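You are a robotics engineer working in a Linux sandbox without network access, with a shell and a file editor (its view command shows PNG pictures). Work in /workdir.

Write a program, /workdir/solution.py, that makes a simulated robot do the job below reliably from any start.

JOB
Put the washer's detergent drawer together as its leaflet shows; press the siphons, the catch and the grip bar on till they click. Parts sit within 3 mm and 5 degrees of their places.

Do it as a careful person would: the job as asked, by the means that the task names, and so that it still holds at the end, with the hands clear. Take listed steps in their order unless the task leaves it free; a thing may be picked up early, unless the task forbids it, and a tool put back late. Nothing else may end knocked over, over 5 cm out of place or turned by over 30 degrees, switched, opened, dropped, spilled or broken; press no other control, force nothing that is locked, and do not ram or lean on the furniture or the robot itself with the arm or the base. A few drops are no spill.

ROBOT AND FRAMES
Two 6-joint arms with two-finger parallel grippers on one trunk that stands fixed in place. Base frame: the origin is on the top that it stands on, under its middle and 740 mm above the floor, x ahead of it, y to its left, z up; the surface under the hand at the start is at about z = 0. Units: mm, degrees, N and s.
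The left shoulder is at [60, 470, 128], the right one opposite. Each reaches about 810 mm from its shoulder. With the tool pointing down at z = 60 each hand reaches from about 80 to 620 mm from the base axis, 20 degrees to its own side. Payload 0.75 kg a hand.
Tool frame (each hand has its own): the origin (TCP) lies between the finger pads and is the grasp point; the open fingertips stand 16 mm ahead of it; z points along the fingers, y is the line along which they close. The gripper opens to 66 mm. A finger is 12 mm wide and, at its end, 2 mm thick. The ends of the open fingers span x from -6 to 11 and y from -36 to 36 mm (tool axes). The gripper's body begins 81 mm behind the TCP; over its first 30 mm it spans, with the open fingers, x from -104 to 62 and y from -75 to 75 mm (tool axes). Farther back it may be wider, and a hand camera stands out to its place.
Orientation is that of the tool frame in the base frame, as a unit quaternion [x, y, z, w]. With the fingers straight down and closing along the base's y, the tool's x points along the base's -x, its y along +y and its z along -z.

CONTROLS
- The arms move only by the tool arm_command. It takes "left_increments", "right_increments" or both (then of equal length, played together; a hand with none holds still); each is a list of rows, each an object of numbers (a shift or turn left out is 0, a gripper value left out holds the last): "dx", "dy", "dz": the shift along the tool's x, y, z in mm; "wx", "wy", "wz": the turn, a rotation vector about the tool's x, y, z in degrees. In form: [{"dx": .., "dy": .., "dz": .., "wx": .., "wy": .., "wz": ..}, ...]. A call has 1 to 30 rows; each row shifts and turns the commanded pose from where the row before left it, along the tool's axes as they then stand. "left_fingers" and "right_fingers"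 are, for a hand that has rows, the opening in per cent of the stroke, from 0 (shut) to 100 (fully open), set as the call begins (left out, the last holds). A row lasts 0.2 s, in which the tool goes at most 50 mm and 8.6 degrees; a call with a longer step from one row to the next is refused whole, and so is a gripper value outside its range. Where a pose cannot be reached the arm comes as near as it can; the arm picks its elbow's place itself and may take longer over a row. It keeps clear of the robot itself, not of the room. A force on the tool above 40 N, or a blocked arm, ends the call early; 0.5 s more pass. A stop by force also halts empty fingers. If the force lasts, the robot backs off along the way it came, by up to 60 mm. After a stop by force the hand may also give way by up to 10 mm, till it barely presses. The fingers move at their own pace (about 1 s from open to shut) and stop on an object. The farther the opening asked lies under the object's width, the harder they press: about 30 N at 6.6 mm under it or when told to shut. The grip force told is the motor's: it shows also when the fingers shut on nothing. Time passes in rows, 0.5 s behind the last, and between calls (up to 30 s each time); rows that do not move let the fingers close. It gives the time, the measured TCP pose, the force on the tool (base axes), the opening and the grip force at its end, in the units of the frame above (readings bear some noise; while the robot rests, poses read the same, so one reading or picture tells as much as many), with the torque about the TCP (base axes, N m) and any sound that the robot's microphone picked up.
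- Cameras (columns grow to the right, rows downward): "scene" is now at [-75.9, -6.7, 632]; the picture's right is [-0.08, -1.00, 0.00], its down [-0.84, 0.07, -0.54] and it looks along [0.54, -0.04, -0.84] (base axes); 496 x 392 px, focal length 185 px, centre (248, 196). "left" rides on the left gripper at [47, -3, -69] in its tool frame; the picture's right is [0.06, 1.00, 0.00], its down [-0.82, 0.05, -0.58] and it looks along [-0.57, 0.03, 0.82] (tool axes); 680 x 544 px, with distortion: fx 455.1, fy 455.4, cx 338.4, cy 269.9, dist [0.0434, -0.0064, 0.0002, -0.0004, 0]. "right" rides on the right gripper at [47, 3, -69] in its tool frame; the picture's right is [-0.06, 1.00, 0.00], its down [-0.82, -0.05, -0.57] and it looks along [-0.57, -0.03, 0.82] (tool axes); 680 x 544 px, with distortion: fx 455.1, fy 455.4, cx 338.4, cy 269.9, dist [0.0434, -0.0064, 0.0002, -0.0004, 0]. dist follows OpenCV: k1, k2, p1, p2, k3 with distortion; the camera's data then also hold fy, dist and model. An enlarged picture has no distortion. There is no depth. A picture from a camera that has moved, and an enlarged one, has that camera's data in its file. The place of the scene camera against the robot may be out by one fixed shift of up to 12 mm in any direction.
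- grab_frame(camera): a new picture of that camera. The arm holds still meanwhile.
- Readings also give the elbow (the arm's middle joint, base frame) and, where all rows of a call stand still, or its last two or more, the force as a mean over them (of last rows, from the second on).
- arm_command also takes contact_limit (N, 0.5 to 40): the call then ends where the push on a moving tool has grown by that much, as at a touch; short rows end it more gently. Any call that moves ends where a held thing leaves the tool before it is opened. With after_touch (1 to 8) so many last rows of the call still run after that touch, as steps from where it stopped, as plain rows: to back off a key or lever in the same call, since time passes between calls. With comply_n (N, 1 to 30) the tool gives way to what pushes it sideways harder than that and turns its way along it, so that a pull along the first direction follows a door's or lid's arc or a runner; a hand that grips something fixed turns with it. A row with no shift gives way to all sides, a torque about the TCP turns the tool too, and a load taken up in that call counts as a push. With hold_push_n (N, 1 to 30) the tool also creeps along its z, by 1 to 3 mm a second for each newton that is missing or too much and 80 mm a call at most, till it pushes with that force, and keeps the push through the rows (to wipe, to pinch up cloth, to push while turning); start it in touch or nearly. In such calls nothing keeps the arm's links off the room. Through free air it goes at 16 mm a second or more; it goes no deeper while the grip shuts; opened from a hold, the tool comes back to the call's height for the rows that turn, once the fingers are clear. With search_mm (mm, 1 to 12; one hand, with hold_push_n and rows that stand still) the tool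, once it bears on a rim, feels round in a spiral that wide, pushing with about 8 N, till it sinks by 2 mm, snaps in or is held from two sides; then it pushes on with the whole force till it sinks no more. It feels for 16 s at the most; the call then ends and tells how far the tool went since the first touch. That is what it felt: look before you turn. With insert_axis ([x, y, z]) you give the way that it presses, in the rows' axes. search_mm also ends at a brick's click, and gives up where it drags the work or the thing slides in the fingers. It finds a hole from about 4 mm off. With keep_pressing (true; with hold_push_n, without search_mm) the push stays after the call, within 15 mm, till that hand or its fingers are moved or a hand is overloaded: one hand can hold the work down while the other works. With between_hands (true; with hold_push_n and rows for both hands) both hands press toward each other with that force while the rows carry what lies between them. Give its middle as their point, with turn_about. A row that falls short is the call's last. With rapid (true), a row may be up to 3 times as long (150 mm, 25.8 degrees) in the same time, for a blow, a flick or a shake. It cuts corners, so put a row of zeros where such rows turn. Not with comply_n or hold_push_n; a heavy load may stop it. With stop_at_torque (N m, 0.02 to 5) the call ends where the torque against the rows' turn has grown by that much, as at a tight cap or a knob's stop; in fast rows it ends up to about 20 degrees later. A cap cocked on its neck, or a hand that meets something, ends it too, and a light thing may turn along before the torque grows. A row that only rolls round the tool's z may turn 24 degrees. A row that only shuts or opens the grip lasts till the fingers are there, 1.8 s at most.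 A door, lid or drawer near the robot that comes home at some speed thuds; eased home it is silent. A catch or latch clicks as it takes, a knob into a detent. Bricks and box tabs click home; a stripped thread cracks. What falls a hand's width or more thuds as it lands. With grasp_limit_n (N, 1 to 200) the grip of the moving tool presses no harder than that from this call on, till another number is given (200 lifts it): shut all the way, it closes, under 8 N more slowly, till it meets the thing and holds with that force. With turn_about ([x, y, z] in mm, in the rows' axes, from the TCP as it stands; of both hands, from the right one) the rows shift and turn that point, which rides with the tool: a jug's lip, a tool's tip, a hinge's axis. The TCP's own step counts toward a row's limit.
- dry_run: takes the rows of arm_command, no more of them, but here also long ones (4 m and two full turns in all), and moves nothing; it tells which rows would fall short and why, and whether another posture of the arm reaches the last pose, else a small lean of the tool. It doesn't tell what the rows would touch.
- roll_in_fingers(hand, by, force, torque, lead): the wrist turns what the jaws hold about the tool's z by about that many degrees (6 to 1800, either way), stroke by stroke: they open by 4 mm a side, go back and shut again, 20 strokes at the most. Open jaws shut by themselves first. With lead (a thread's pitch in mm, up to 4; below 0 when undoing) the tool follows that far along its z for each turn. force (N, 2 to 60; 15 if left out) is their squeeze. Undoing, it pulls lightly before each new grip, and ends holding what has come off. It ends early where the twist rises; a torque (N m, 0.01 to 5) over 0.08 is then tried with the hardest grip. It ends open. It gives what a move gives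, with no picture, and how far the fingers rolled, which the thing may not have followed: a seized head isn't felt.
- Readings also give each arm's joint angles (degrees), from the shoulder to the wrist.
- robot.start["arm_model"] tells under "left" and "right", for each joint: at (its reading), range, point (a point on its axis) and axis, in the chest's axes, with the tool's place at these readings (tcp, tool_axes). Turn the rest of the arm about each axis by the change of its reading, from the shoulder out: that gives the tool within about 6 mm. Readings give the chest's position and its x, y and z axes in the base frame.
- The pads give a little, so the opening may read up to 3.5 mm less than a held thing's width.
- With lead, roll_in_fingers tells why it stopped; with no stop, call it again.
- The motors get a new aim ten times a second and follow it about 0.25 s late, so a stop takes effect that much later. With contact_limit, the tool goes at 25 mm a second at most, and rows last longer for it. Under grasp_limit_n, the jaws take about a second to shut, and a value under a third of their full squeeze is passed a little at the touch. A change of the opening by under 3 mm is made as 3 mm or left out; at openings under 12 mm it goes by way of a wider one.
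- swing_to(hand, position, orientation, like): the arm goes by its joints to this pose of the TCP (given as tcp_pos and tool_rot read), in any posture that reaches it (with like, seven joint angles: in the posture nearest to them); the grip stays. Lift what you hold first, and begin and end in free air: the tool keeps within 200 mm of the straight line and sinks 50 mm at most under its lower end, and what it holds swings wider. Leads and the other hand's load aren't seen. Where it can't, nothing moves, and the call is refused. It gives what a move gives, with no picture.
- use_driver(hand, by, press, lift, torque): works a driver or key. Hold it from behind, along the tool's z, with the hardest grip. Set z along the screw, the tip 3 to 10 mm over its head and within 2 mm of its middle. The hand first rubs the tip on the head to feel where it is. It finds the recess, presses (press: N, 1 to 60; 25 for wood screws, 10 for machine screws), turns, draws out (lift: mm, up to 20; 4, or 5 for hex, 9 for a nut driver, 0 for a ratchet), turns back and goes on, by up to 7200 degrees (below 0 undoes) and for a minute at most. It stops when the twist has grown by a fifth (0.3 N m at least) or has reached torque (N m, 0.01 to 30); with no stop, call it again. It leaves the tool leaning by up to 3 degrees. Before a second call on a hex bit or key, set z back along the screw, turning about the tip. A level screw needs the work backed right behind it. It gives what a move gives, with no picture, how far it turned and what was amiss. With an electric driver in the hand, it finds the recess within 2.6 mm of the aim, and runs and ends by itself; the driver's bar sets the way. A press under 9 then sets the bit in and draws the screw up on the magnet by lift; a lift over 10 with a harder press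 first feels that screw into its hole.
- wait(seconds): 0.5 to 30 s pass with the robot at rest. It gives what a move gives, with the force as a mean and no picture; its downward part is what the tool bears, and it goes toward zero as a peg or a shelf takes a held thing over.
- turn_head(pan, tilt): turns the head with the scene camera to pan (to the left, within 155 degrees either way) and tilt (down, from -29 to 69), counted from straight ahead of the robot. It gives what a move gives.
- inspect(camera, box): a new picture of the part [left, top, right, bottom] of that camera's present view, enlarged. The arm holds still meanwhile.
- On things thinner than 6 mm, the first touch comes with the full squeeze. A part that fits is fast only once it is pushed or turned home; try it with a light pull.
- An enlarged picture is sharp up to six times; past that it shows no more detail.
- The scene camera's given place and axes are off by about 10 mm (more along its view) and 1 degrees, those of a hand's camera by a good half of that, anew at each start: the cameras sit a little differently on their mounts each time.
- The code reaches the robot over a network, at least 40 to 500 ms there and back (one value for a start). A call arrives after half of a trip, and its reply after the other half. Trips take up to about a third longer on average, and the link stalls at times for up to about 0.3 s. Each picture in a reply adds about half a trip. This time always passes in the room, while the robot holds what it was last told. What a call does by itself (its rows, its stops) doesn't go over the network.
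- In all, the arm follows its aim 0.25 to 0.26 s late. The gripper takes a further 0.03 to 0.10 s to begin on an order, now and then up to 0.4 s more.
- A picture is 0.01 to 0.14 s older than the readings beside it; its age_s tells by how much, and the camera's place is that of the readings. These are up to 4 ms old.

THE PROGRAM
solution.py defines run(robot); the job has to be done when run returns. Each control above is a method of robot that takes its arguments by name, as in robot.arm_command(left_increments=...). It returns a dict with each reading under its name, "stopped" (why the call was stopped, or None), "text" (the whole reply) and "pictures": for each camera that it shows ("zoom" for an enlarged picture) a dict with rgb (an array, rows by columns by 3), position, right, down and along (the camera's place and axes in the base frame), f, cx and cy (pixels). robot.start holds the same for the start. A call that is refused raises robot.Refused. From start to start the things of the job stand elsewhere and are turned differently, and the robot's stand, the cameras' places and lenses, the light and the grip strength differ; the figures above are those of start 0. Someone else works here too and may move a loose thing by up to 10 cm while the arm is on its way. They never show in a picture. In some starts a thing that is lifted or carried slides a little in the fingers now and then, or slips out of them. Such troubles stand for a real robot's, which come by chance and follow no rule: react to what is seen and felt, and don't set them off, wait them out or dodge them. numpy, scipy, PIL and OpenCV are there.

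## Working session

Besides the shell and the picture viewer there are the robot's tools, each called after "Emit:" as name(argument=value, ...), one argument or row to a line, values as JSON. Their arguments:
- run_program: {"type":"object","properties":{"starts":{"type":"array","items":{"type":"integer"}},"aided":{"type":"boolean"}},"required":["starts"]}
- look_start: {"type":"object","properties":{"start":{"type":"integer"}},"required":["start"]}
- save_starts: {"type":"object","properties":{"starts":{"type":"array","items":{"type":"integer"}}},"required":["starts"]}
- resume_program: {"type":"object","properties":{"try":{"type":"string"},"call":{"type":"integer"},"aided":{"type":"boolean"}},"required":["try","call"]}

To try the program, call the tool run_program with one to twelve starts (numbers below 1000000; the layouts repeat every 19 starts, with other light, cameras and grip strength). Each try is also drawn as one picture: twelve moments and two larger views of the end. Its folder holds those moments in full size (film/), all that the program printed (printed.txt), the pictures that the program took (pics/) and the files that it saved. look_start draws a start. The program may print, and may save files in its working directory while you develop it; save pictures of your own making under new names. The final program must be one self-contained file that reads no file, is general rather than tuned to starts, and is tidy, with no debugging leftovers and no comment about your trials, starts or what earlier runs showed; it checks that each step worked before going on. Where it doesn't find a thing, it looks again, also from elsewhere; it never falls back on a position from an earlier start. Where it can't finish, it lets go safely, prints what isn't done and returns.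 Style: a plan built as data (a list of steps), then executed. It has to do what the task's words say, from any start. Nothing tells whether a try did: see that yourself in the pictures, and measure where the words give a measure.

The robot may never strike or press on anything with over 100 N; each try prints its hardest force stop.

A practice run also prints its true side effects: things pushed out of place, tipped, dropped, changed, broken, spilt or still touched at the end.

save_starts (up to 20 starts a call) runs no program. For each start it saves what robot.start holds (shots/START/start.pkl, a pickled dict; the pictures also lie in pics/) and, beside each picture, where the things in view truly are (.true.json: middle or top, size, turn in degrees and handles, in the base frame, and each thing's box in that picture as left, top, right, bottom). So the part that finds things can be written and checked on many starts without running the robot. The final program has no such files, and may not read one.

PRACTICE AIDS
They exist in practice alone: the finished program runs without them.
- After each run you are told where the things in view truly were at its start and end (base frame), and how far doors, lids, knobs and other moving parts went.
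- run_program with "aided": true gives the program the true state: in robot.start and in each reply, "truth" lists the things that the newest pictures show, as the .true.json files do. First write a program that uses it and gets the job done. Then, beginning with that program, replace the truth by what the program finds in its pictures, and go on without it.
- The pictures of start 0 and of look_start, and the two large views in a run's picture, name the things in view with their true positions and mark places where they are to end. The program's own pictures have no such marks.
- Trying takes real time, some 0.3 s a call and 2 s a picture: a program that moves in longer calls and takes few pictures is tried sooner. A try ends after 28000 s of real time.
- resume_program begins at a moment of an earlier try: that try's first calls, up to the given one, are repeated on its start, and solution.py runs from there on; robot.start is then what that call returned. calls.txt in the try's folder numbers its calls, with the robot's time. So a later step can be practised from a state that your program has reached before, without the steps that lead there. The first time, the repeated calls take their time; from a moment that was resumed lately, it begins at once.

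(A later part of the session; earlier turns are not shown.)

View /workdir/runs/003_start0/film.png

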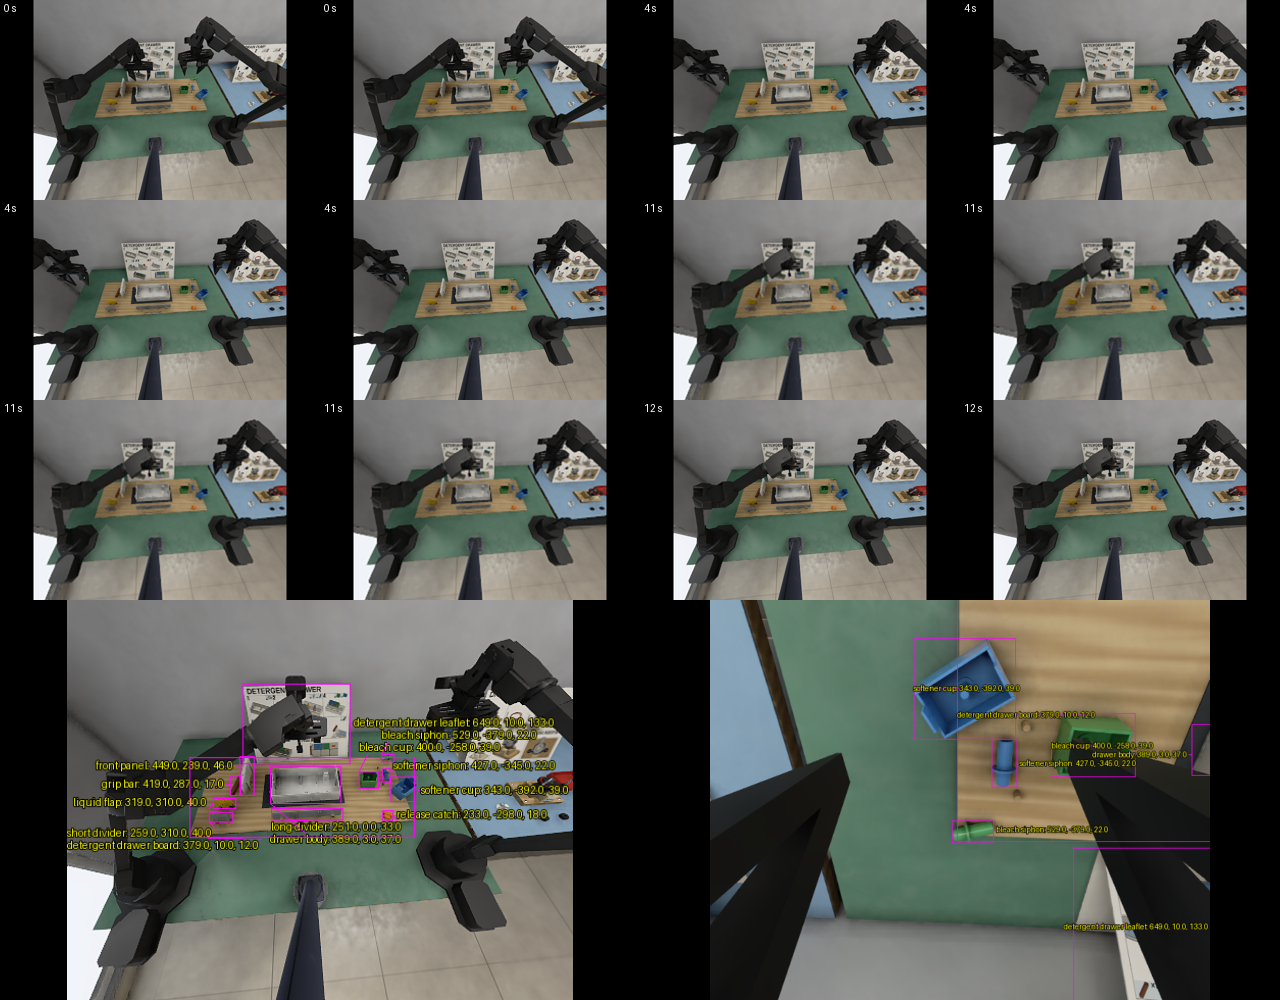

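```bash
cd /workdir; ls runs/003_start0/pics; python3 -c "
from PIL import Image
import glob
fs=sorted(glob.glob('runs/003_start0/pics/*zoom.png'))
ims=[Image.open(f) for f in fs]
print([i.size for i in ims])
M=Image.new('RGB',(1500,800))
for k,i in enumerate(ims[:5]): M.paste(i,((k%3)*500,(k//3)*400))
M.save('/tmp/m.png')
Image.open('runs/003_start0/pics/011_left.png').rotate(180).resize((1360,1088),Image.LANCZOS).save('/tmp/l.png')
"
```

```text
000_left.json
000_left.png
000_right.json
000_right.png
000_scene.json
000_scene.png
003_scene.json
003_scene.png
004_zoom.json
004_zoom.png
005_zoom.json
005_zoom.png
006_zoom.json
006_zoom.png
007_zoom.json
007_zoom.png
008_zoom.json
008_zoom.png
012_left.json
012_left.png
013_zoom.json
013_zoom.png
[(496, 392), (496, 392), (496, 392), (496, 392), (496, 392), (680, 545)]Traceback (most recent call last):
  File "<string>", line 10, in <module>
    Image.open('runs/003_start0/pics/011_left.png').rotate(180).resize((1360,1088),Image.LANCZOS).save('/tmp/l.png')
    ~~~~~~~~~~^^^^^^^^^^^^^^^^^^^^^^^^^^^^^^^^^^^^^
    fp = builtins.open(filename, "rb")
FileNotFoundError: [Errno 2] No such file or directory: 'runs/003_start0/pics/011_left.png'
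```

View /tmp/m.png

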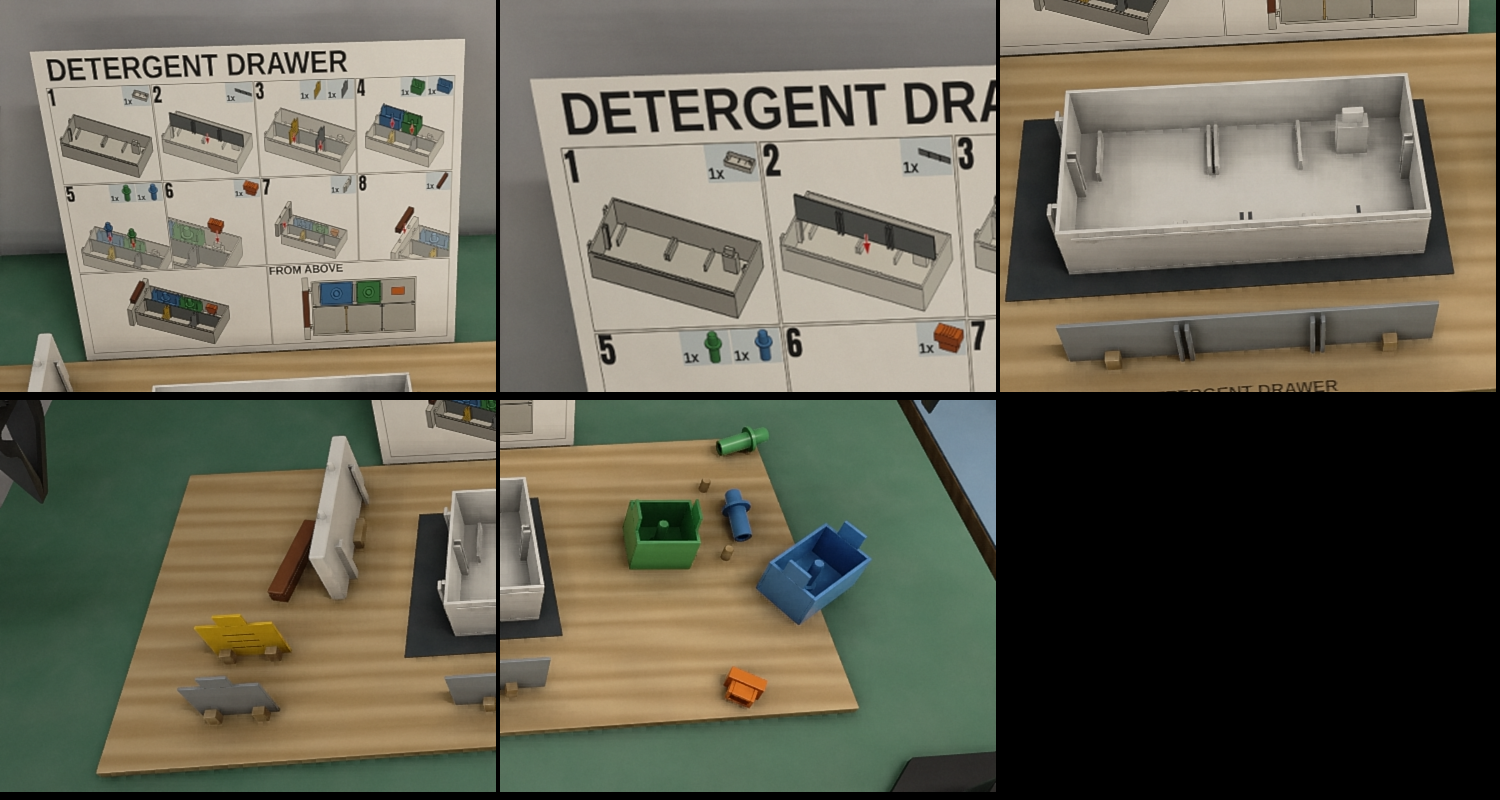

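```bash
cd /workdir; python3 -c "
from PIL import Image
Image.open('runs/003_start0/pics/012_left.png').rotate(180).resize((1360,1088),Image.LANCZOS).save('/tmp/l.png')
"; cat runs/003_start0/pics/013_zoom.json
```

```text
{"position": [317.3, 7.5, 289.6], "right": [-0.0462, 0.9984, -0.0317], "down": [0.3285, 0.0452, 0.9433], "along": [0.9433, 0.0332, -0.3301], "f": 627.2, "cx": 324.3, "cy": 366.6, "age_s": 0.112}
```

View /tmp/l.png

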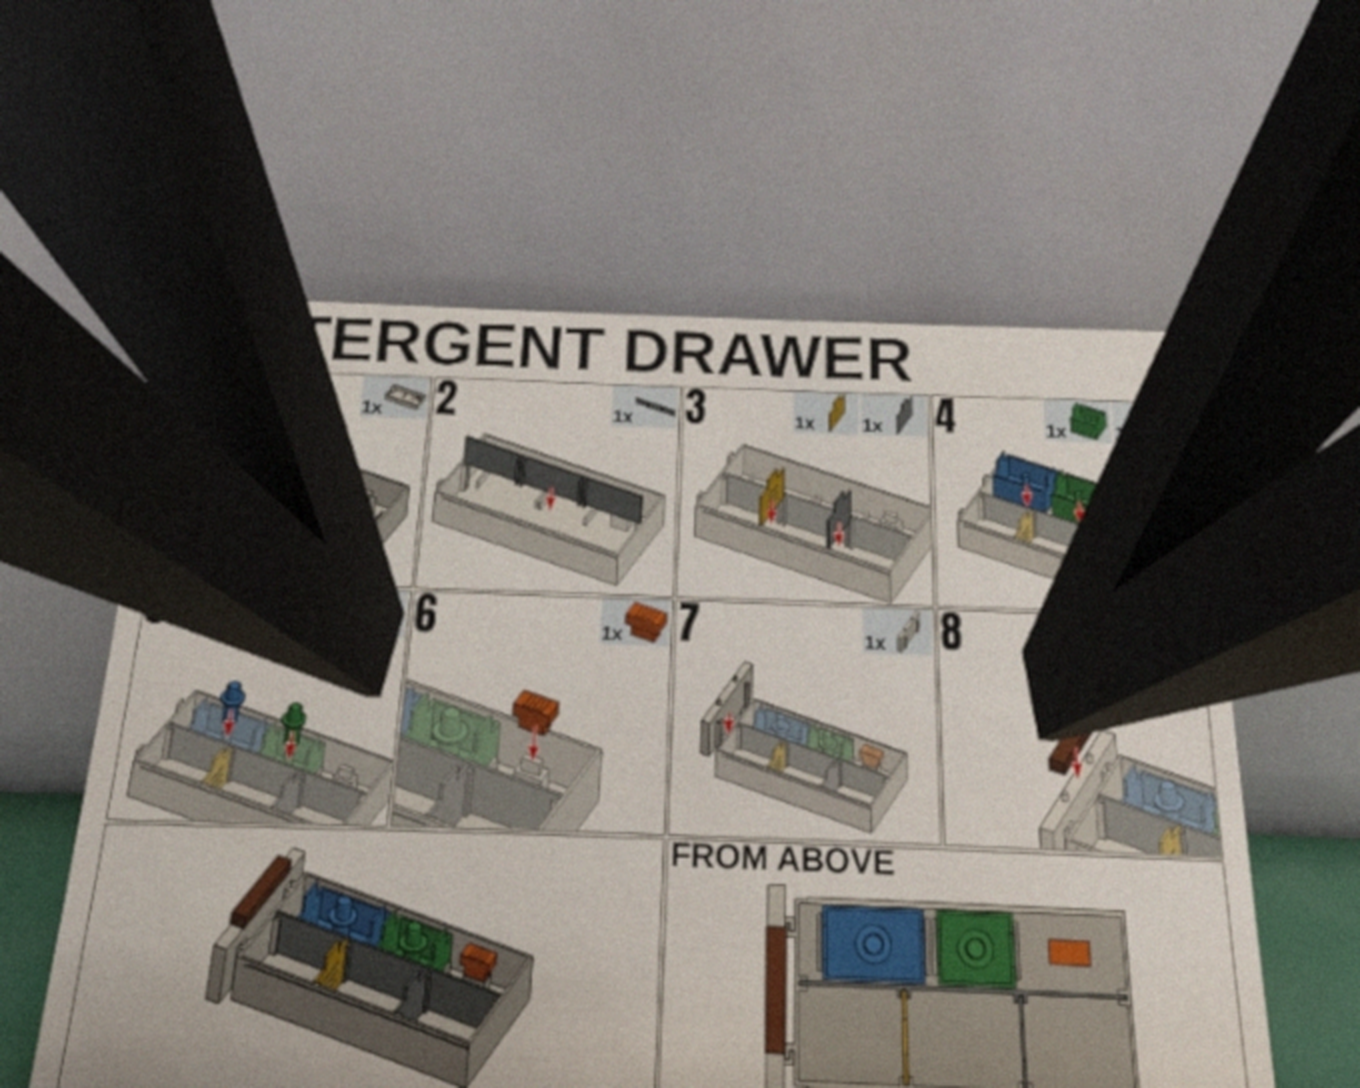

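```bash
mkdir -p /workdir/dev; cd /workdir; cat > dev/base0.py <<'E'
import numpy as np
from scipy.spatial.transform import Rotation as Rot
def pose(r,h):
    return np.array(r[h+'_tcp_pos']), Rot.from_quat(r[h+'_tool_rot']).as_matrix()
def rows(p0,R0,p1,R1,step=45,ang=8):
    rv=Rot.from_matrix(R0.T@R1).as_rotvec()
    n=int(max(1,np.ceil(np.linalg.norm(p1-p0)/step),np.ceil(np.degrees(np.linalg.norm(rv))/ang)))
    out=[];R=R0
    for i in range(n):
        d=R.T@(p1-p0)/n; w=np.degrees(rv/n)
        out.append(dict(dx=d[0],dy=d[1],dz=d[2],wx=w[0],wy=w[1],wz=w[2]))
        R=R@Rot.from_rotvec(rv/n).as_matrix()
    return out
D=np.diag([-1.,1,-1])
def Rz(a): return Rot.from_euler('z',a,degrees=True).as_matrix()
def Ry(a): return Rot.from_euler('y',a,degrees=True).as_matrix()
def Rx(a): return Rot.from_euler('x',a,degrees=True).as_matrix()
class B:
    def __init__(s,robot): s.robot=robot; s.r=robot.start
    def go(s,h,p,R,**k):
        p0,R0=pose(s.r,h)
        rs=rows(p0,R0,np.array(p,float),R)
        while rs:
            s.r=s.robot.arm_command(**{h+'_increments':rs[:30]},**k); rs=rs[30:]
        if s.r['stopped']: print('STOP',s.r['stopped'])
        return s.r
def proj(c,P):
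    d=np.array(P,float)-c['position']
    z=d@c['along']
    return c['cx']+c['f']*(d@c['right'])/z, c['cy']+c['f']*(d@c['down'])/z, z
def zoom_at(robot,h,c,P,w):
    u,v,z=proj(c,P); a=w/2*c['f']/z; b=a*.8
    u=min(max(u,a),680-a); v=min(max(v,b),544-b)
    return robot.inspect(camera=h,box=[int(u-a),int(v-b),int(u+a),int(v+b)])
E
cat dev/base0.py > solution.py; cat >> solution.py <<'E'
def run(robot):
    b=B(robot)
    b.go('right',[300,-380,300],D)
    for y in (115,-95):
        b.go('left',[400,y,330.],Ry(-5)@D)
        b.go('left',[400,y,280.],Ry(-50)@D)
        c=robot.grab_frame(camera='left')['pictures']['left']
        for P in [(665,y+52,195),(665,y-52,195),(640,y+52,125),(640,y-52,125)]:
            zoom_at(robot,'left',c,P,130)
        b.go('left',[400,y,220.],Ry(-30)@D)
        c=robot.grab_frame(camera='left')['pictures']['left']
        zoom_at(robot,'left',c,(615,y,50),190)
E
```

```text
(no output)
```

Emit:
run_program(
  starts=[0],
)

```text
start 0: the program ran to its end; ended at 17 s after 21 calls; force stops 0; side effects: none; picture: runs/004_start0/film.png
truly, at the start (base frame, mm): long divider middle [251.0, 0.0, 33.0], turned -90.0 degrees; short divider middle [259.0, 310.0, 40.0], turned -90.0 degrees; liquid flap middle [319.0, 310.0, 40.0], turned -90.0 degrees; softener cup middle [343.0, -392.0, 39.0], turned -58.0 degrees; bleach cup middle [400.0, -258.0, 39.0], turned -94.0 degrees; front panel middle [449.0, 239.0, 46.0], turned -90.0 degrees; softener siphon middle [427.0, -345.0, 22.0], turned -104.0 degrees; bleach siphon middle [529.0, -379.0, 22.0], turned 24.0 degrees; release catch middle [233.0, -298.0, 18.0], turned 58.0 degrees; grip bar middle [419.0, 287.0, 17.0], turned -104.0 degrees; drawer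 body middle [389.0, 3.0, 37.0], turned -90.0 degrees; detergent drawer board middle [379.0, 10.0, 12.0], turned -90.0 degrees; detergent drawer leaflet middle [649.0, 10.0, 133.0], turned -90.0 degrees
truly, at the end (base frame, mm): long divider middle [251.0, 0.0, 33.0], turned -90.0 degrees; short divider middle [259.0, 310.0, 40.0], turned -90.0 degrees; liquid flap middle [319.0, 310.0, 40.0], turned -90.0 degrees; softener cup middle [343.0, -392.0, 39.0], turned -58.0 degrees; bleach cup middle [400.0, -258.0, 39.0], turned -94.0 degrees; front panel middle [449.0, 239.0, 46.0], turned -90.0 degrees; softener siphon middle [427.0, -345.0, 22.0], turned -104.0 degrees; bleach siphon middle [529.0, -379.0, 22.0], turned 24.0 degrees; release catch middle [233.0, -298.0, 18.0], turned 58.0 degrees; grip bar middle [419.0, 287.0, 17.0], turned -104.0 degrees; drawer body middle [389.0, 3.0, 37.0], turned -90.0 degrees; detergent drawer board middle [379.0, 10.0, 12.0], turned -90.0 degrees; detergent drawer leaflet middle [649.0, 10.0, 133.0], turned -90.0 degrees
```

```bash
cd /workdir; cat > dev/mont.py <<'E'
import sys,glob
from PIL import Image, ImageDraw
# usage: mont.py out cols rot scale files...
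out=sys.argv[1]; cols=int(sys.argv[2]); rot=int(sys.argv[3]); sc=float(sys.argv[4]); fs=sys.argv[5:]
ims=[Image.open(f).convert('RGB').rotate(rot) for f in fs]
ims=[i.resize((int(i.width*sc),int(i.height*sc)),Image.LANCZOS) for i in ims]
w=max(i.width for i in ims); h=max(i.height for i in ims)
M=Image.new('RGB',(w*cols,h*((len(ims)+cols-1)//cols)))
for k,i in enumerate(ims):
    ImageDraw.Draw(i).text((3,3),fs[k].split('/')[-1],fill=(255,255,0))
    M.paste(i,((k%cols)*w,(k//cols)*h))
M.save(out)
E
d=$(ls -d runs/* | tail -1); ls $d/pics/*.png; python3 dev/mont.py /tmp/m.png 3 180 1 $(ls $d/pics/*zoom.png | head -5) $(ls $d/pics/*zoom.png | tail -1);  python3 dev/mont.py /tmp/m2.png 2 180 1 $(ls $d/pics/*zoom.png | tail -5 | head -4)
```

```text
runs/004_start0/pics/000_left.png
runs/004_start0/pics/000_right.png
runs/004_start0/pics/000_scene.png
runs/004_start0/pics/004_left.png
runs/004_start0/pics/006_zoom.png
runs/004_start0/pics/007_zoom.png
runs/004_start0/pics/008_zoom.png
runs/004_start0/pics/009_zoom.png
runs/004_start0/pics/011_left.png
runs/004_start0/pics/012_zoom.png
runs/004_start0/pics/016_left.png
runs/004_start0/pics/017_zoom.png
runs/004_start0/pics/018_zoom.png
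runs/004_start0/pics/019_zoom.png
runs/004_start0/pics/020_zoom.png
runs/004_start0/pics/022_left.png
runs/004_start0/pics/023_zoom.png
```

View /tmp/m.png

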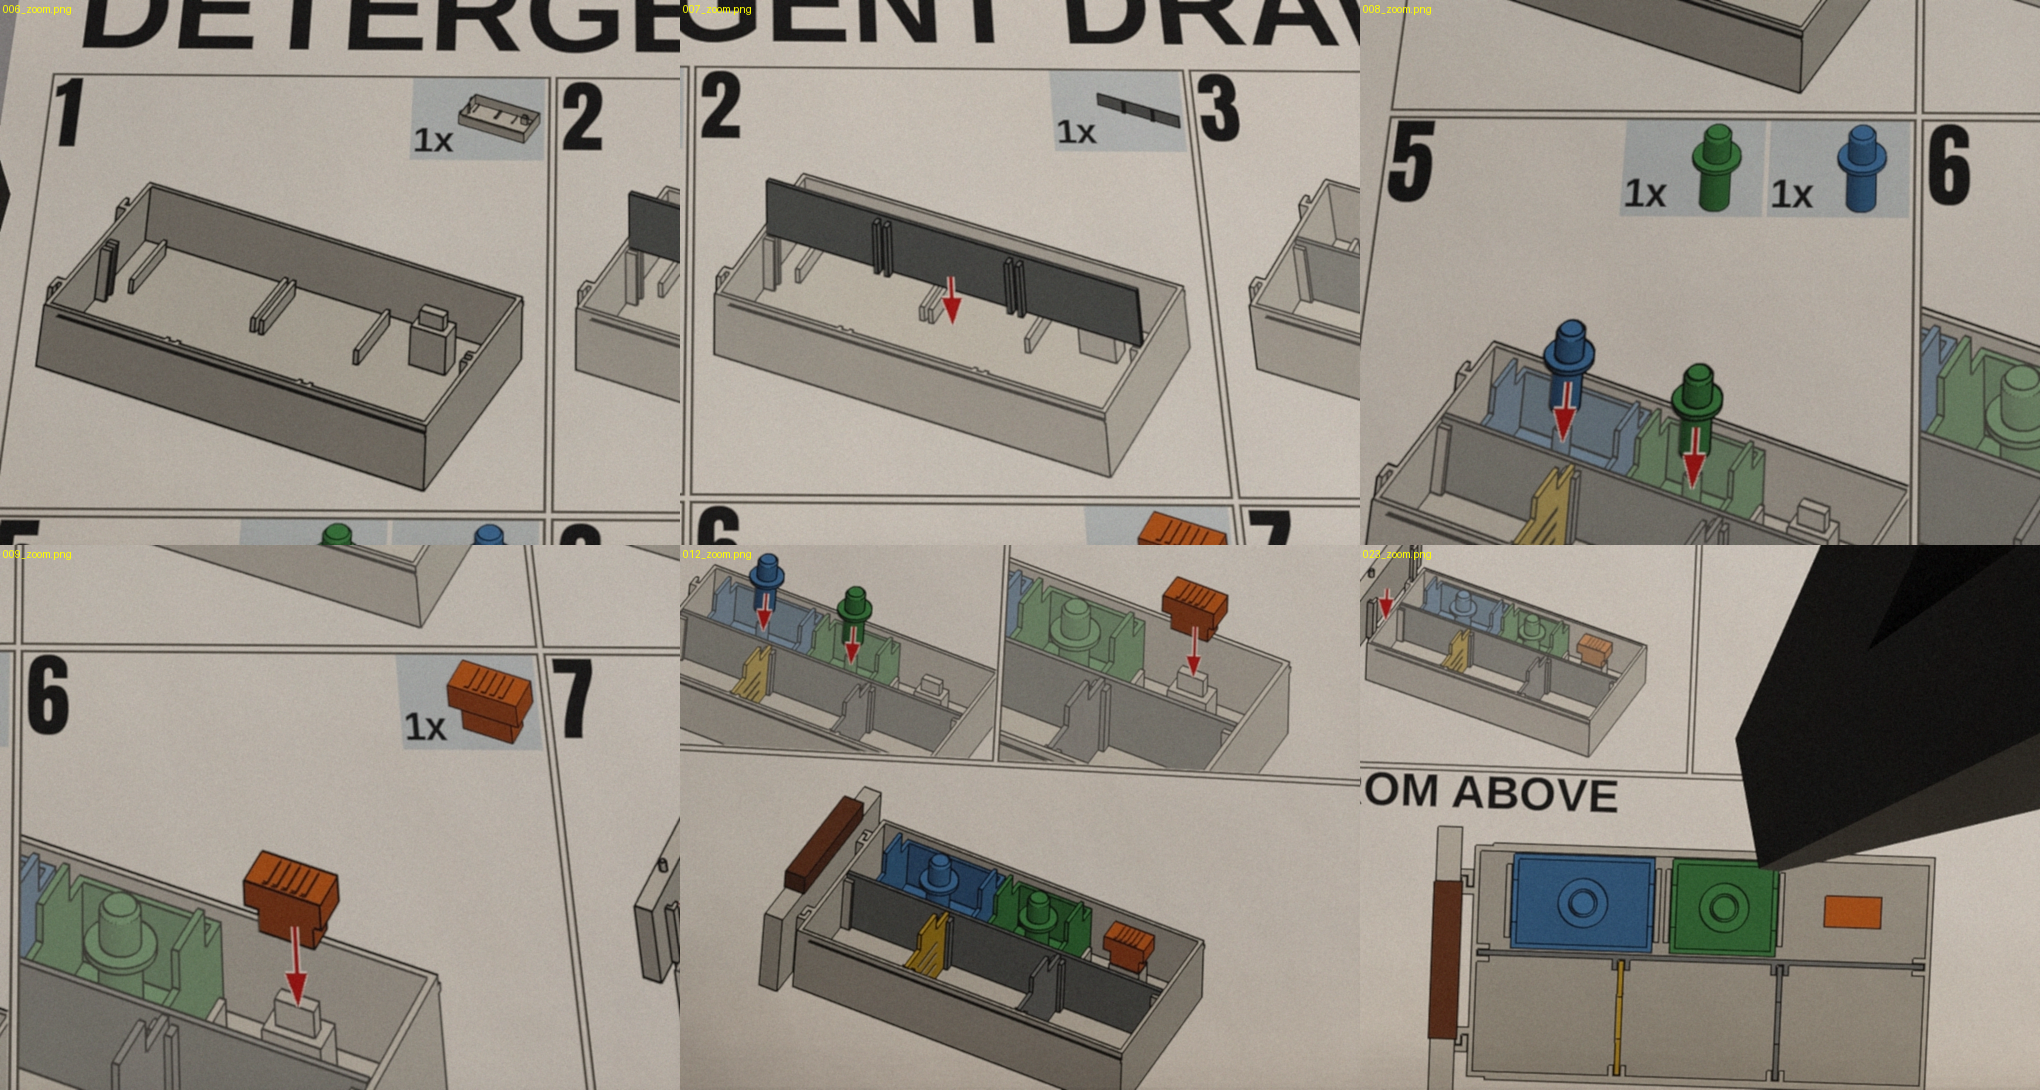

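View /tmp/m2.png

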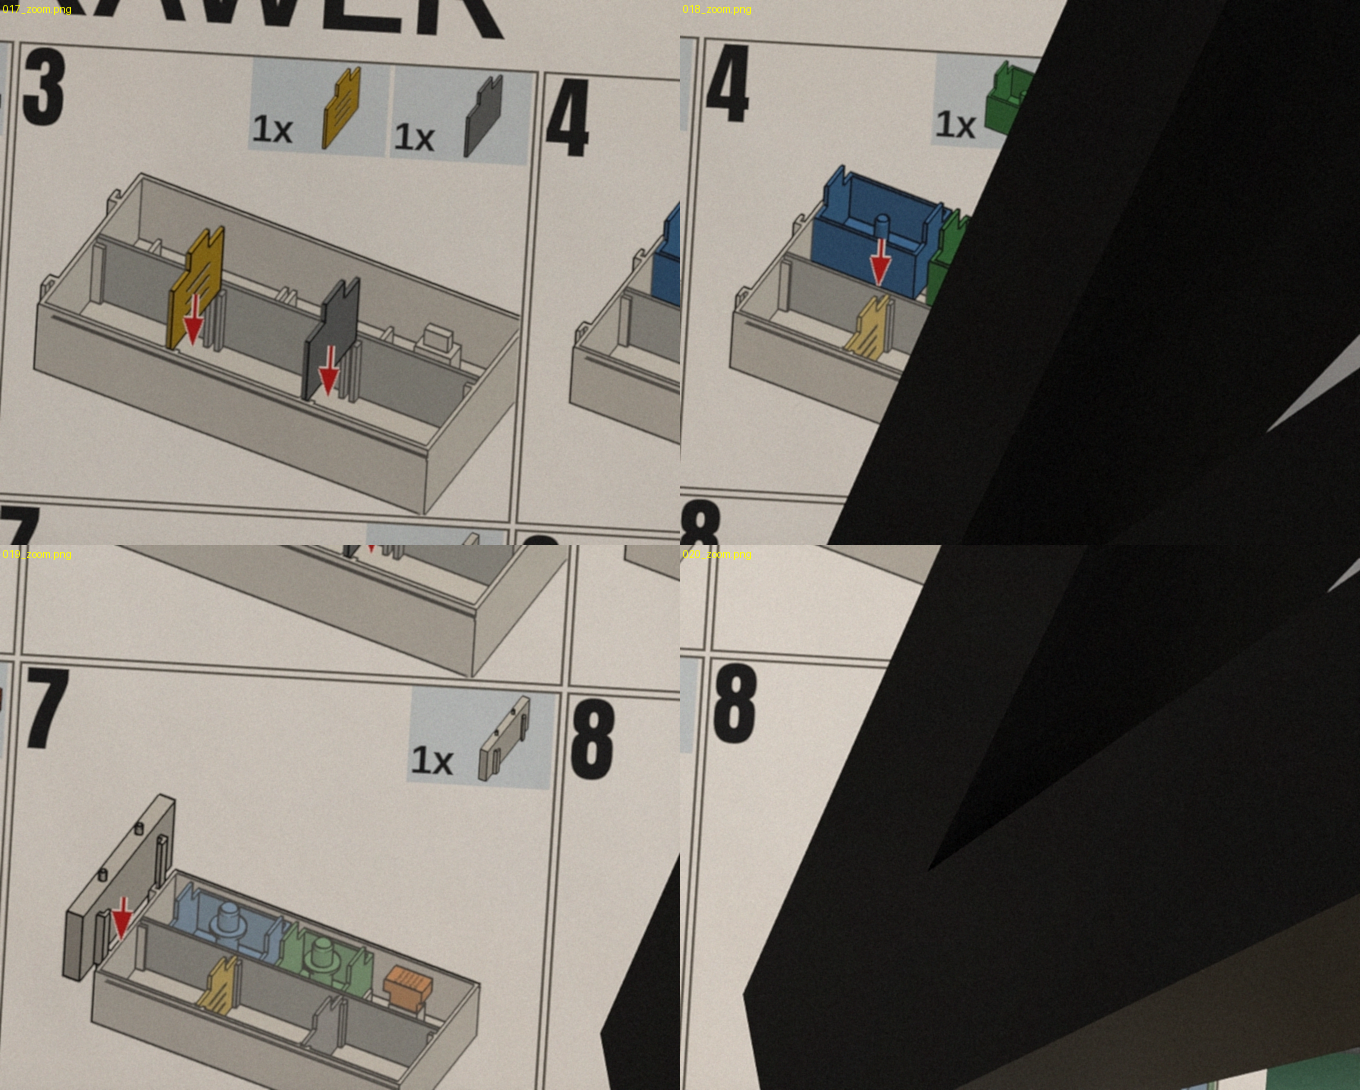

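```bash
cd /workdir; cat >> dev/base0.py <<'E'
def mount(r,h):
    c=r['pictures'][h]; p,R=pose(r,h)
    C=np.stack([c['right'],c['down'],c['along']],1)
    return R.T@(c['position']-p), R.T@C
def look_pose(m,P,dist,az,el):
    """camera looks at P, heading az, looking down by el"""
    a,e=np.radians([az,el])
    z=np.array([np.cos(a)*np.cos(e),np.sin(a)*np.cos(e),-np.sin(e)])
    x=np.array([-np.sin(a),np.cos(a),0]); y=np.cross(z,x)
    R=np.stack([x,y,z],1)@m[1].T
    U,_,V=np.linalg.svd(R); R=U@V
    return np.array(P)-dist*z-R@m[0],R
E
cat dev/base0.py > solution.py; cat >> solution.py <<'E'
def run(robot):
    b=B(robot)
    print(robot.start['truth'][0])
    M={h:mount(robot.start,h) for h in ('left','right')}
    print(M)
    b.go('right',[330,-200,200],D)
    b.go('left',[330,200,200],D)
    b.go('left',*look_pose(M['left'],(330,-200,280),400,-90,10))
    robot.grab_frame(camera='left')
    b.go('right',[330,-200,200],Rz(-90)@D)
    robot.grab_frame(camera='left')
    b.go('right',[330,-200,200],Rz(90)@D)
    robot.grab_frame(camera='left')
    b.go('right',[330,-200,200],Rz(90)@D,right_fingers=0)
    b.go('right',[330,-200,200],Rz(90)@D,right_fingers=0)
    robot.grab_frame(camera='left')
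    robot.grab_frame(camera='right')
    robot.grab_frame(camera='scene')
    print(b.r['text'])
E
```

```text
(no output)
```

Emit:
run_program(
  starts=[0],
  aided=true,
)

```text
start 0: the program ran to its end; ended at 21 s after 13 calls; force stops 0; side effects: none; picture: runs/005_start0/film.png
truly, at the start (base frame, mm): long divider middle [251.0, 0.0, 33.0], turned -90.0 degrees; short divider middle [259.0, 310.0, 40.0], turned -90.0 degrees; liquid flap middle [319.0, 310.0, 40.0], turned -90.0 degrees; softener cup middle [343.0, -392.0, 39.0], turned -58.0 degrees; bleach cup middle [400.0, -258.0, 39.0], turned -94.0 degrees; front panel middle [449.0, 239.0, 46.0], turned -90.0 degrees; softener siphon middle [427.0, -345.0, 22.0], turned -104.0 degrees; bleach siphon middle [529.0, -379.0, 22.0], turned 24.0 degrees; release catch middle [233.0, -298.0, 18.0], turned 58.0 degrees; grip bar middle [419.0, 287.0, 17.0], turned -104.0 degrees; drawer body middle [389.0, 3.0, 37.0], turned -90.0 degrees; detergent drawer board middle [379.0, 10.0, 12.0], turned -90.0 degrees; detergent drawer leaflet middle [649.0, 10.0, 133.0], turned -90.0 degrees
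truly, at the end (base frame, mm): long divider middle [251.0, 0.0, 33.0], turned -90.0 degrees; short divider middle [259.0, 310.0, 40.0], turned -90.0 degrees; liquid flap middle [319.0, 310.0, 40.0], turned -90.0 degrees; softener cup middle [343.0, -392.0, 39.0], turned -58.0 degrees; bleach cup middle [400.0, -258.0, 39.0], turned -94.0 degrees; front panel middle [449.0, 239.0, 46.0], turned -90.0 degrees; softener siphon middle [427.0, -345.0, 22.0], turned -104.0 degrees; bleach siphon middle [529.0, -379.0, 22.0], turned 24.0 degrees; release catch middle [233.0, -298.0, 18.0], turned 58.0 degrees; grip bar middle [419.0, 287.0, 17.0], turned -104.0 degrees; drawer body middle [389.0, 3.0, 37.0], turned -90.0 degrees; detergent drawer board middle [379.0, 10.0, 12.0], turned -90.0 degrees; detergent drawer leaflet middle [649.0, 10.0, 133.0], turned -90.0 degrees
{'name': 'long divider', 'centre': [251.0, 0.0, 33.0], 'size': [253.0, 9.0, 48.0], 'yaw': -90.0, 'tilt': 0, 'foot_top_z': [9.0, 57.0]}
{'left': (array([ 47.25945066,  -3.50068667, -69.76266563]), array([[ 0.05945577, -0.8161164 , -0.5748561 ],
       [ 0.99826971,  0.0476295 ,  0.03570487],
       [-0.00174223, -0.57599962,  0.8174254 ]])), 'right': (array([ 47.25210965,   3.47441407, -69.7460148 ]), array([[-0.05943068, -0.81622783, -0.57468478],
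       [ 0.9982088 , -0.04807295, -0.03502393],
       [ 0.00104315, -0.57577529,  0.81764993]]))}
time_s: 19.1
left_tcp_pos: [328.9, 120.9, 342.7]
left_tool_rot: [0.673, 0.628, -0.263, 0.288]
left_wrist_force: [-3.7, 2.1, -1.3]
left_moment: [0.0, -0.07, 0.06]
left_finger_gap: 66.0
left_grip_force: 0.0
left_joint angles: [37.6, -3.5, 0.0, 83.8, 36.5, 71.2, -59.4]
left_elbow: [91.9, 444.9, 431.0]
right_tcp_pos: [330.2, -200.6, 197.6]
right_tool_rot: [0.708, -0.706, 0.002, 0.003]
right_wrist_force: [-1.0, -2.0, -2.4]
right_moment: [-0.05, -0.03, 0.0]
right_finger_gap: 0.0
right_grip_force: 20.8
right_joint angles: [45.0, 4.7, 0.0, 90.1, -0.2, 85.6, -45.1]
right_elbow: [119.0, -410.9, 421.8]
right joints allow a turn about the tool's z of: [220.0, -130.0]
chest position: [0.1, 0.0, 128.2]
chest axes: [[1.0, 0.0, 0.0], [0.0, 1.0, 0.0], [0.0, 0.0, 1.0]]
head pan, tilt: [-4.6, 57.3]
```

```bash
cd /workdir; d=$(ls -d runs/* | tail -1); head -12 $d/printed.txt; python3 dev/mont.py /tmp/m.png 3 180 1 $(ls $d/pics/*.png | tail -6)
```

```text
{'name': 'long divider', 'centre': [251.0, 0.0, 33.0], 'size': [253.0, 9.0, 48.0], 'yaw': -90.0, 'tilt': 0, 'foot_top_z': [9.0, 57.0]}
{'left': (array([ 47.25945066,  -3.50068667, -69.76266563]), array([[ 0.05945577, -0.8161164 , -0.5748561 ],
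       [ 0.99826971,  0.0476295 ,  0.03570487],
       [-0.00174223, -0.57599962,  0.8174254 ]])), 'right': (array([ 47.25210965,   3.47441407, -69.7460148 ]), array([[-0.05943068, -0.81622783, -0.57468478],
       [ 0.9982088 , -0.04807295, -0.03502393],
       [ 0.00104315, -0.57577529,  0.81764993]]))}
time_s: 19.1
left_tcp_pos: [328.9, 120.9, 342.7]
left_tool_rot: [0.673, 0.628, -0.263, 0.288]
left_wrist_force: [-3.7, 2.1, -1.3]
left_moment: [0.0, -0.07, 0.06]
left_finger_gap: 66.0
```

View /tmp/m.png

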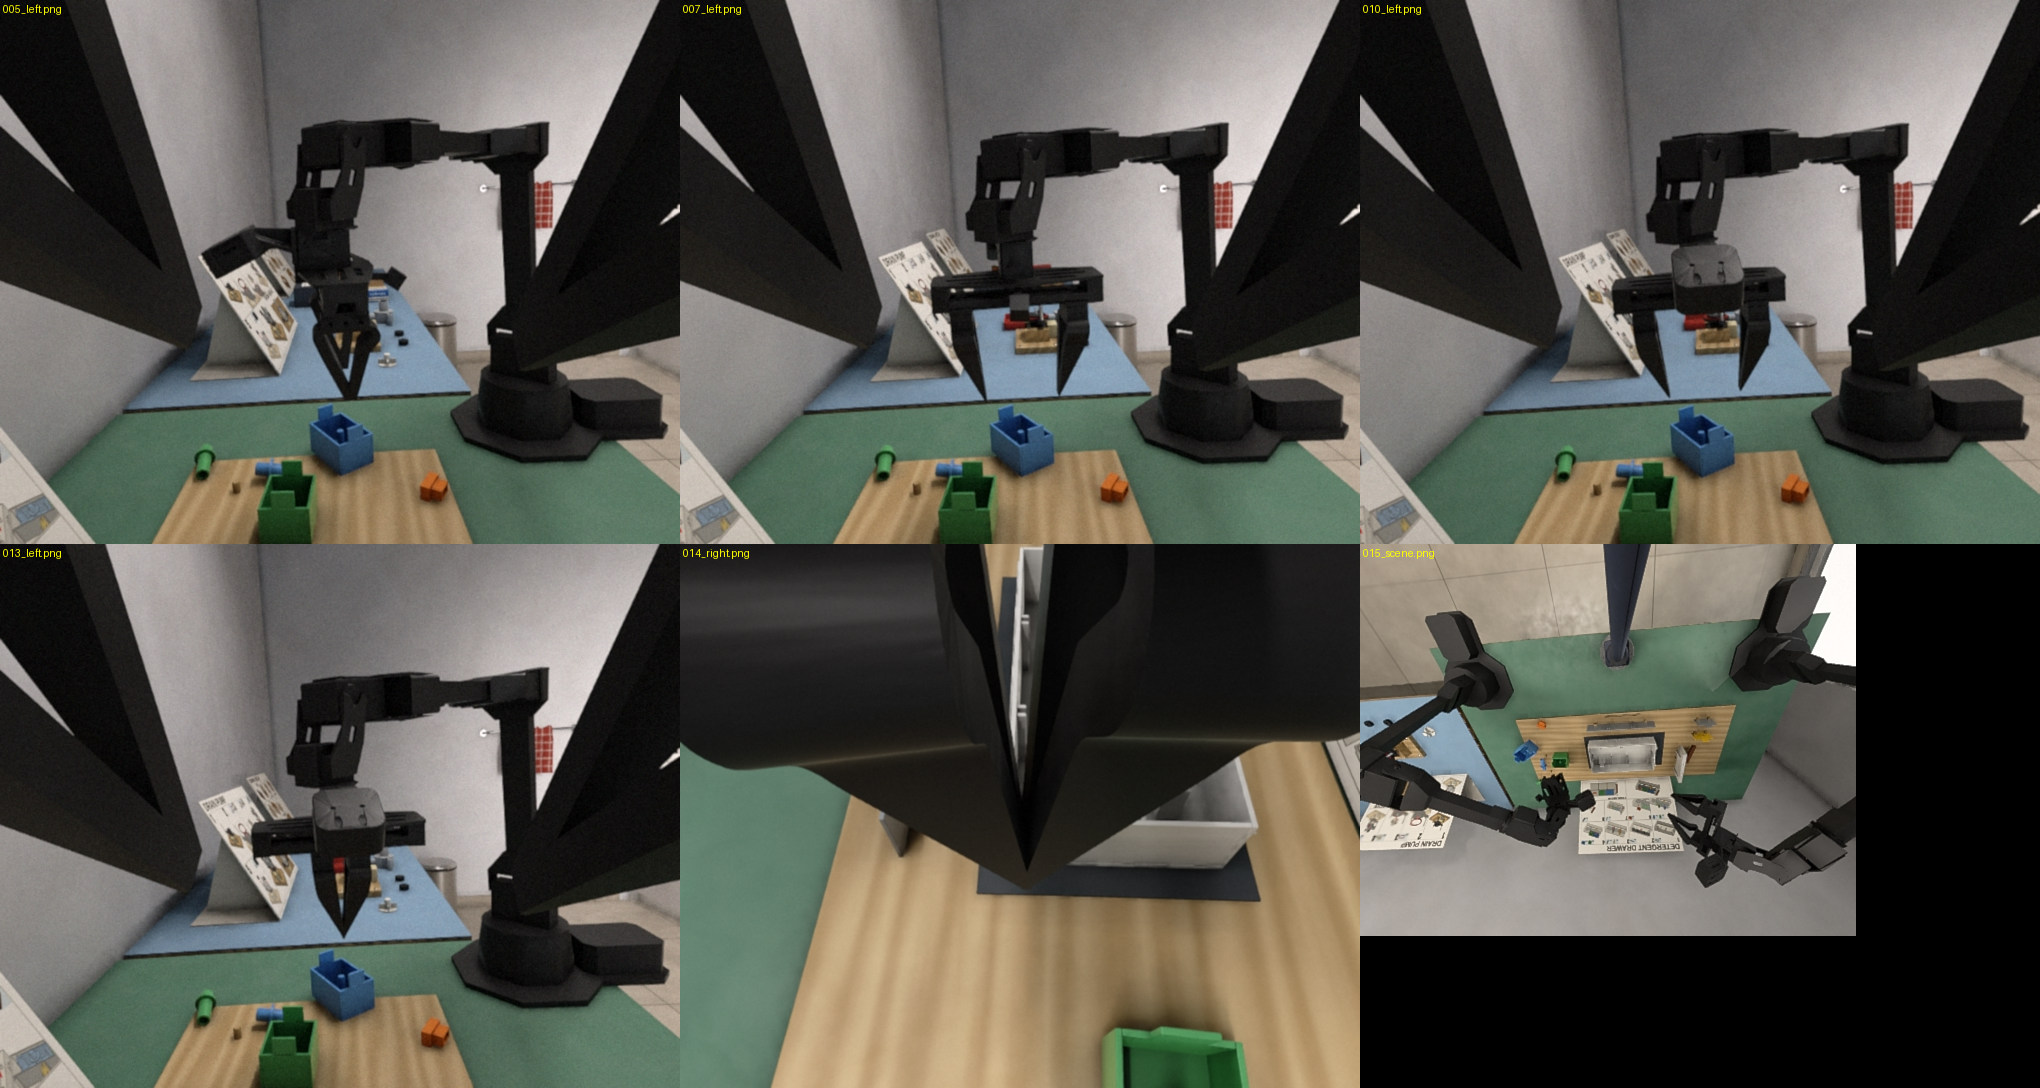

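```bash
cd /workdir; cat dev/base0.py > solution.py; cat >> solution.py <<'E'
def run(robot):
    b=B(robot)
    np.set_printoptions(precision=2,suppress=True,linewidth=200)
    b.go('right',[300,-380,300],D)
    b.go('left',[330,100,150],D)
    def show(tag):
        r=b.r; p,R=pose(r,'left')
        print(tag,r['time_s'],p,np.degrees(Rot.from_matrix(R@D.T).as_rotvec()),r['left_wrist_force'],r['left_joint angles'],r['stopped'])
    show('0')
    for i in range(3):
        b.r=robot.wait(seconds=1); show('wait')
    for i in range(2):
        b.r=robot.arm_command(left_increments=[{}]); show('zero')
    for ax in ('dx','dy','dz'):
        for d in [1]*8+[-1]*12+[4]:
            b.r=robot.arm_command(left_increments=[{ax:d}]); show(f'{ax} {d}')
    for d in [.5]*4+[-.5]*6:
        b.r=robot.arm_command(left_increments=[{'wz':d}]); show(f'wz {d}')
E
```

```text
(no output)
```

Emit:
run_program(
  starts=[0],
  aided=true,
)

```text
start 0: the program ran to its end; ended at 86 s after 80 calls; force stops 0; side effects: none; picture: runs/006_start0/film.png
truly, at the start (base frame, mm): long divider middle [251.0, 0.0, 33.0], turned -90.0 degrees; short divider middle [259.0, 310.0, 40.0], turned -90.0 degrees; liquid flap middle [319.0, 310.0, 40.0], turned -90.0 degrees; softener cup middle [343.0, -392.0, 39.0], turned -58.0 degrees; bleach cup middle [400.0, -258.0, 39.0], turned -94.0 degrees; front panel middle [449.0, 239.0, 46.0], turned -90.0 degrees; softener siphon middle [427.0, -345.0, 22.0], turned -104.0 degrees; bleach siphon middle [529.0, -379.0, 22.0], turned 24.0 degrees; release catch middle [233.0, -298.0, 18.0], turned 58.0 degrees; grip bar middle [419.0, 287.0, 17.0], turned -104.0 degrees; drawer body middle [389.0, 3.0, 37.0],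 turned -90.0 degrees; detergent drawer board middle [379.0, 10.0, 12.0], turned -90.0 degrees; detergent drawer leaflet middle [649.0, 10.0, 133.0], turned -90.0 degrees
truly, at the end (base frame, mm): long divider middle [251.0, 0.0, 33.0], turned -90.0 degrees; short divider middle [259.0, 310.0, 40.0], turned -90.0 degrees; liquid flap middle [319.0, 310.0, 40.0], turned -90.0 degrees; softener cup middle [343.0, -392.0, 39.0], turned -58.0 degrees; bleach cup middle [400.0, -258.0, 39.0], turned -94.0 degrees; front panel middle [449.0, 239.0, 46.0], turned -90.0 degrees; softener siphon middle [427.0, -345.0, 22.0], turned -104.0 degrees; bleach siphon middle [529.0, -379.0, 22.0], turned 24.0 degrees; release catch middle [233.0, -298.0, 18.0], turned 58.0 degrees; grip bar middle [419.0, 287.0, 17.0], turned -104.0 degrees; drawer body middle [389.0, 3.0, 37.0], turned -90.0 degrees; detergent drawer board middle [379.0, 10.0, 12.0], turned -90.0 degrees; detergent drawer leaflet middle [649.0, 10.0, 133.0], turned -90.0 degrees
-1 63.9 [329.8  99.4 145.7] [-0.34 -0.11  0.  ] [-0.1, 0.3, -0.4] [53.9, 20.4, 0.0, 77.8, 0.1, 81.6, 53.8] None
dz -1 65.0 [329.4  99.8 145.8] [-0.11  0.    0.  ] [-1.0, 1.6, -1.3] [53.9, 20.4, 0.0, 77.8, 0.1, 81.7, 53.8] None
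dz -1 66.0 [329.1 100.3 145.9] [0.   0.11 0.  ] [-2.6, 4.0, -3.0] [53.9, 20.4, 0.0, 77.7, 0.1, 82.0, 53.8] None
dz -1 67.0 [328.9 100.8 145.9] [0.11 0.23 0.  ] [-1.7, 3.5, -3.5] [53.9, 20.4, 0.0, 77.7, 0.1, 82.1, 53.8] None
dz -1 68.1 [328.8 100.8 146.1] [0.11 0.23 0.  ] [-3.8, 4.9, -2.4] [53.9, 20.4, 0.0, 77.6, 0.1, 82.2, 53.8] None
dz -1 69.1 [328.6 101.2 146.4] [0.23 0.23 0.  ] [-4.6, 5.5, -3.1] [53.9, 20.4, 0.0, 77.6, 0.1, 82.4, 53.8] None
dz -1 70.1 [328.6 100.9 148.2] [0.23 0.23 0.  ] [-4.9, 5.9, -3.6] [53.9, 20.4, 0.0, 77.3, 0.1, 82.6, 53.8] None
dz -1 71.1 [329.3 100.2 149.6] [0.11 0.23 0.  ] [-4.6, 6.2, -4.3] [53.9, 20.4, 0.0, 77.0, 0.1, 82.8, 53.8] None
dz -1 72.1 [329.3 100.6 150.4] [0.23 0.23 0.  ] [-4.7, 6.9, -4.4] [53.9, 20.4, 0.0, 76.9, 0.1, 83.0, 53.8] None
dz -1 73.2 [329.2 100.8 150.7] [0.23 0.23 0.  ] [-5.4, 5.4, -4.6] [53.9, 20.4, 0.0, 76.8, 0.1, 83.1, 53.8] None
dz -1 74.2 [328.9 100.9 151.4] [0.23 0.34 0.  ] [-5.5, 5.4, -3.8] [53.9, 20.4, 0.0, 76.7, 0.1, 83.3, 53.8] None
dz 4 75.2 [329.5 100.1 151.5] [0.11 0.23 0.  ] [0.8, 0.4, 1.3] [53.9, 20.4, 0.0, 76.6, 0.1, 83.1, 53.8] None
wz 0.5 76.2 [329.7  99.9 151.4] [ 0.    0.11 -0.34] [2.0, -1.5, 1.3] [53.9, 20.4, 0.0, 76.7, 0.1, 83.0, 53.5] None
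wz 0.5 77.3 [329.7  99.9 151.3] [ 0.    0.11 -0.69] [2.1, -3.0, 2.5] [53.9, 20.4, 0.0, 76.7, 0.1, 83.0, 53.1] None
wz 0.5 78.3 [329.8  99.8 151.2] [-0.11  0.11 -1.26] [3.7, -4.7, 1.9] [53.9, 20.4, 0.0, 76.7, 0.1, 82.9, 52.5] None
wz 0.5 79.3 [329.9  99.6 151. ] [-0.11  0.   -1.83] [2.9, -4.6, 2.5] [53.9, 20.4, 0.0, 76.8, 0.1, 82.8, 52.0] None
wz -0.5 80.3 [329.8  99.6 151. ] [-0.11  0.11 -1.83] [2.3, -2.9, 1.4] [53.9, 20.4, 0.0, 76.8, 0.1, 82.8, 52.0] None
wz -0.5 81.4 [329.9  99.6 150.9] [-0.11  0.   -1.26] [2.9, -5.5, 2.0] [53.9, 20.4, 0.0, 76.8, 0.1, 82.7, 52.5] None
wz -0.5 82.5 [329.9  99.6 150.7] [-0.11  0.   -0.8 ] [5.4, -5.6, 2.9] [53.9, 20.4, 0.0, 76.9, 0.1, 82.7, 53.0] None
wz -0.5 83.5 [329.8  99.7 150.6] [-0.11  0.   -0.46] [1.7, -4.3, 1.6] [53.9, 20.4, 0.0, 76.9, 0.1, 82.7, 53.4] None
wz -0.5 84.5 [329.8  99.7 150.5] [-0.11  0.    0.34] [2.2, -3.6, 1.4] [53.9, 20.4, 0.0, 76.9, 0.1, 82.6, 54.1] None
wz -0.5 85.5 [330.   99.9 150.3] [-0.11  0.    0.57] [2.3, -3.3, 1.7] [53.9, 20.4, 0.0, 76.9, 0.1, 82.6, 54.4] None
```

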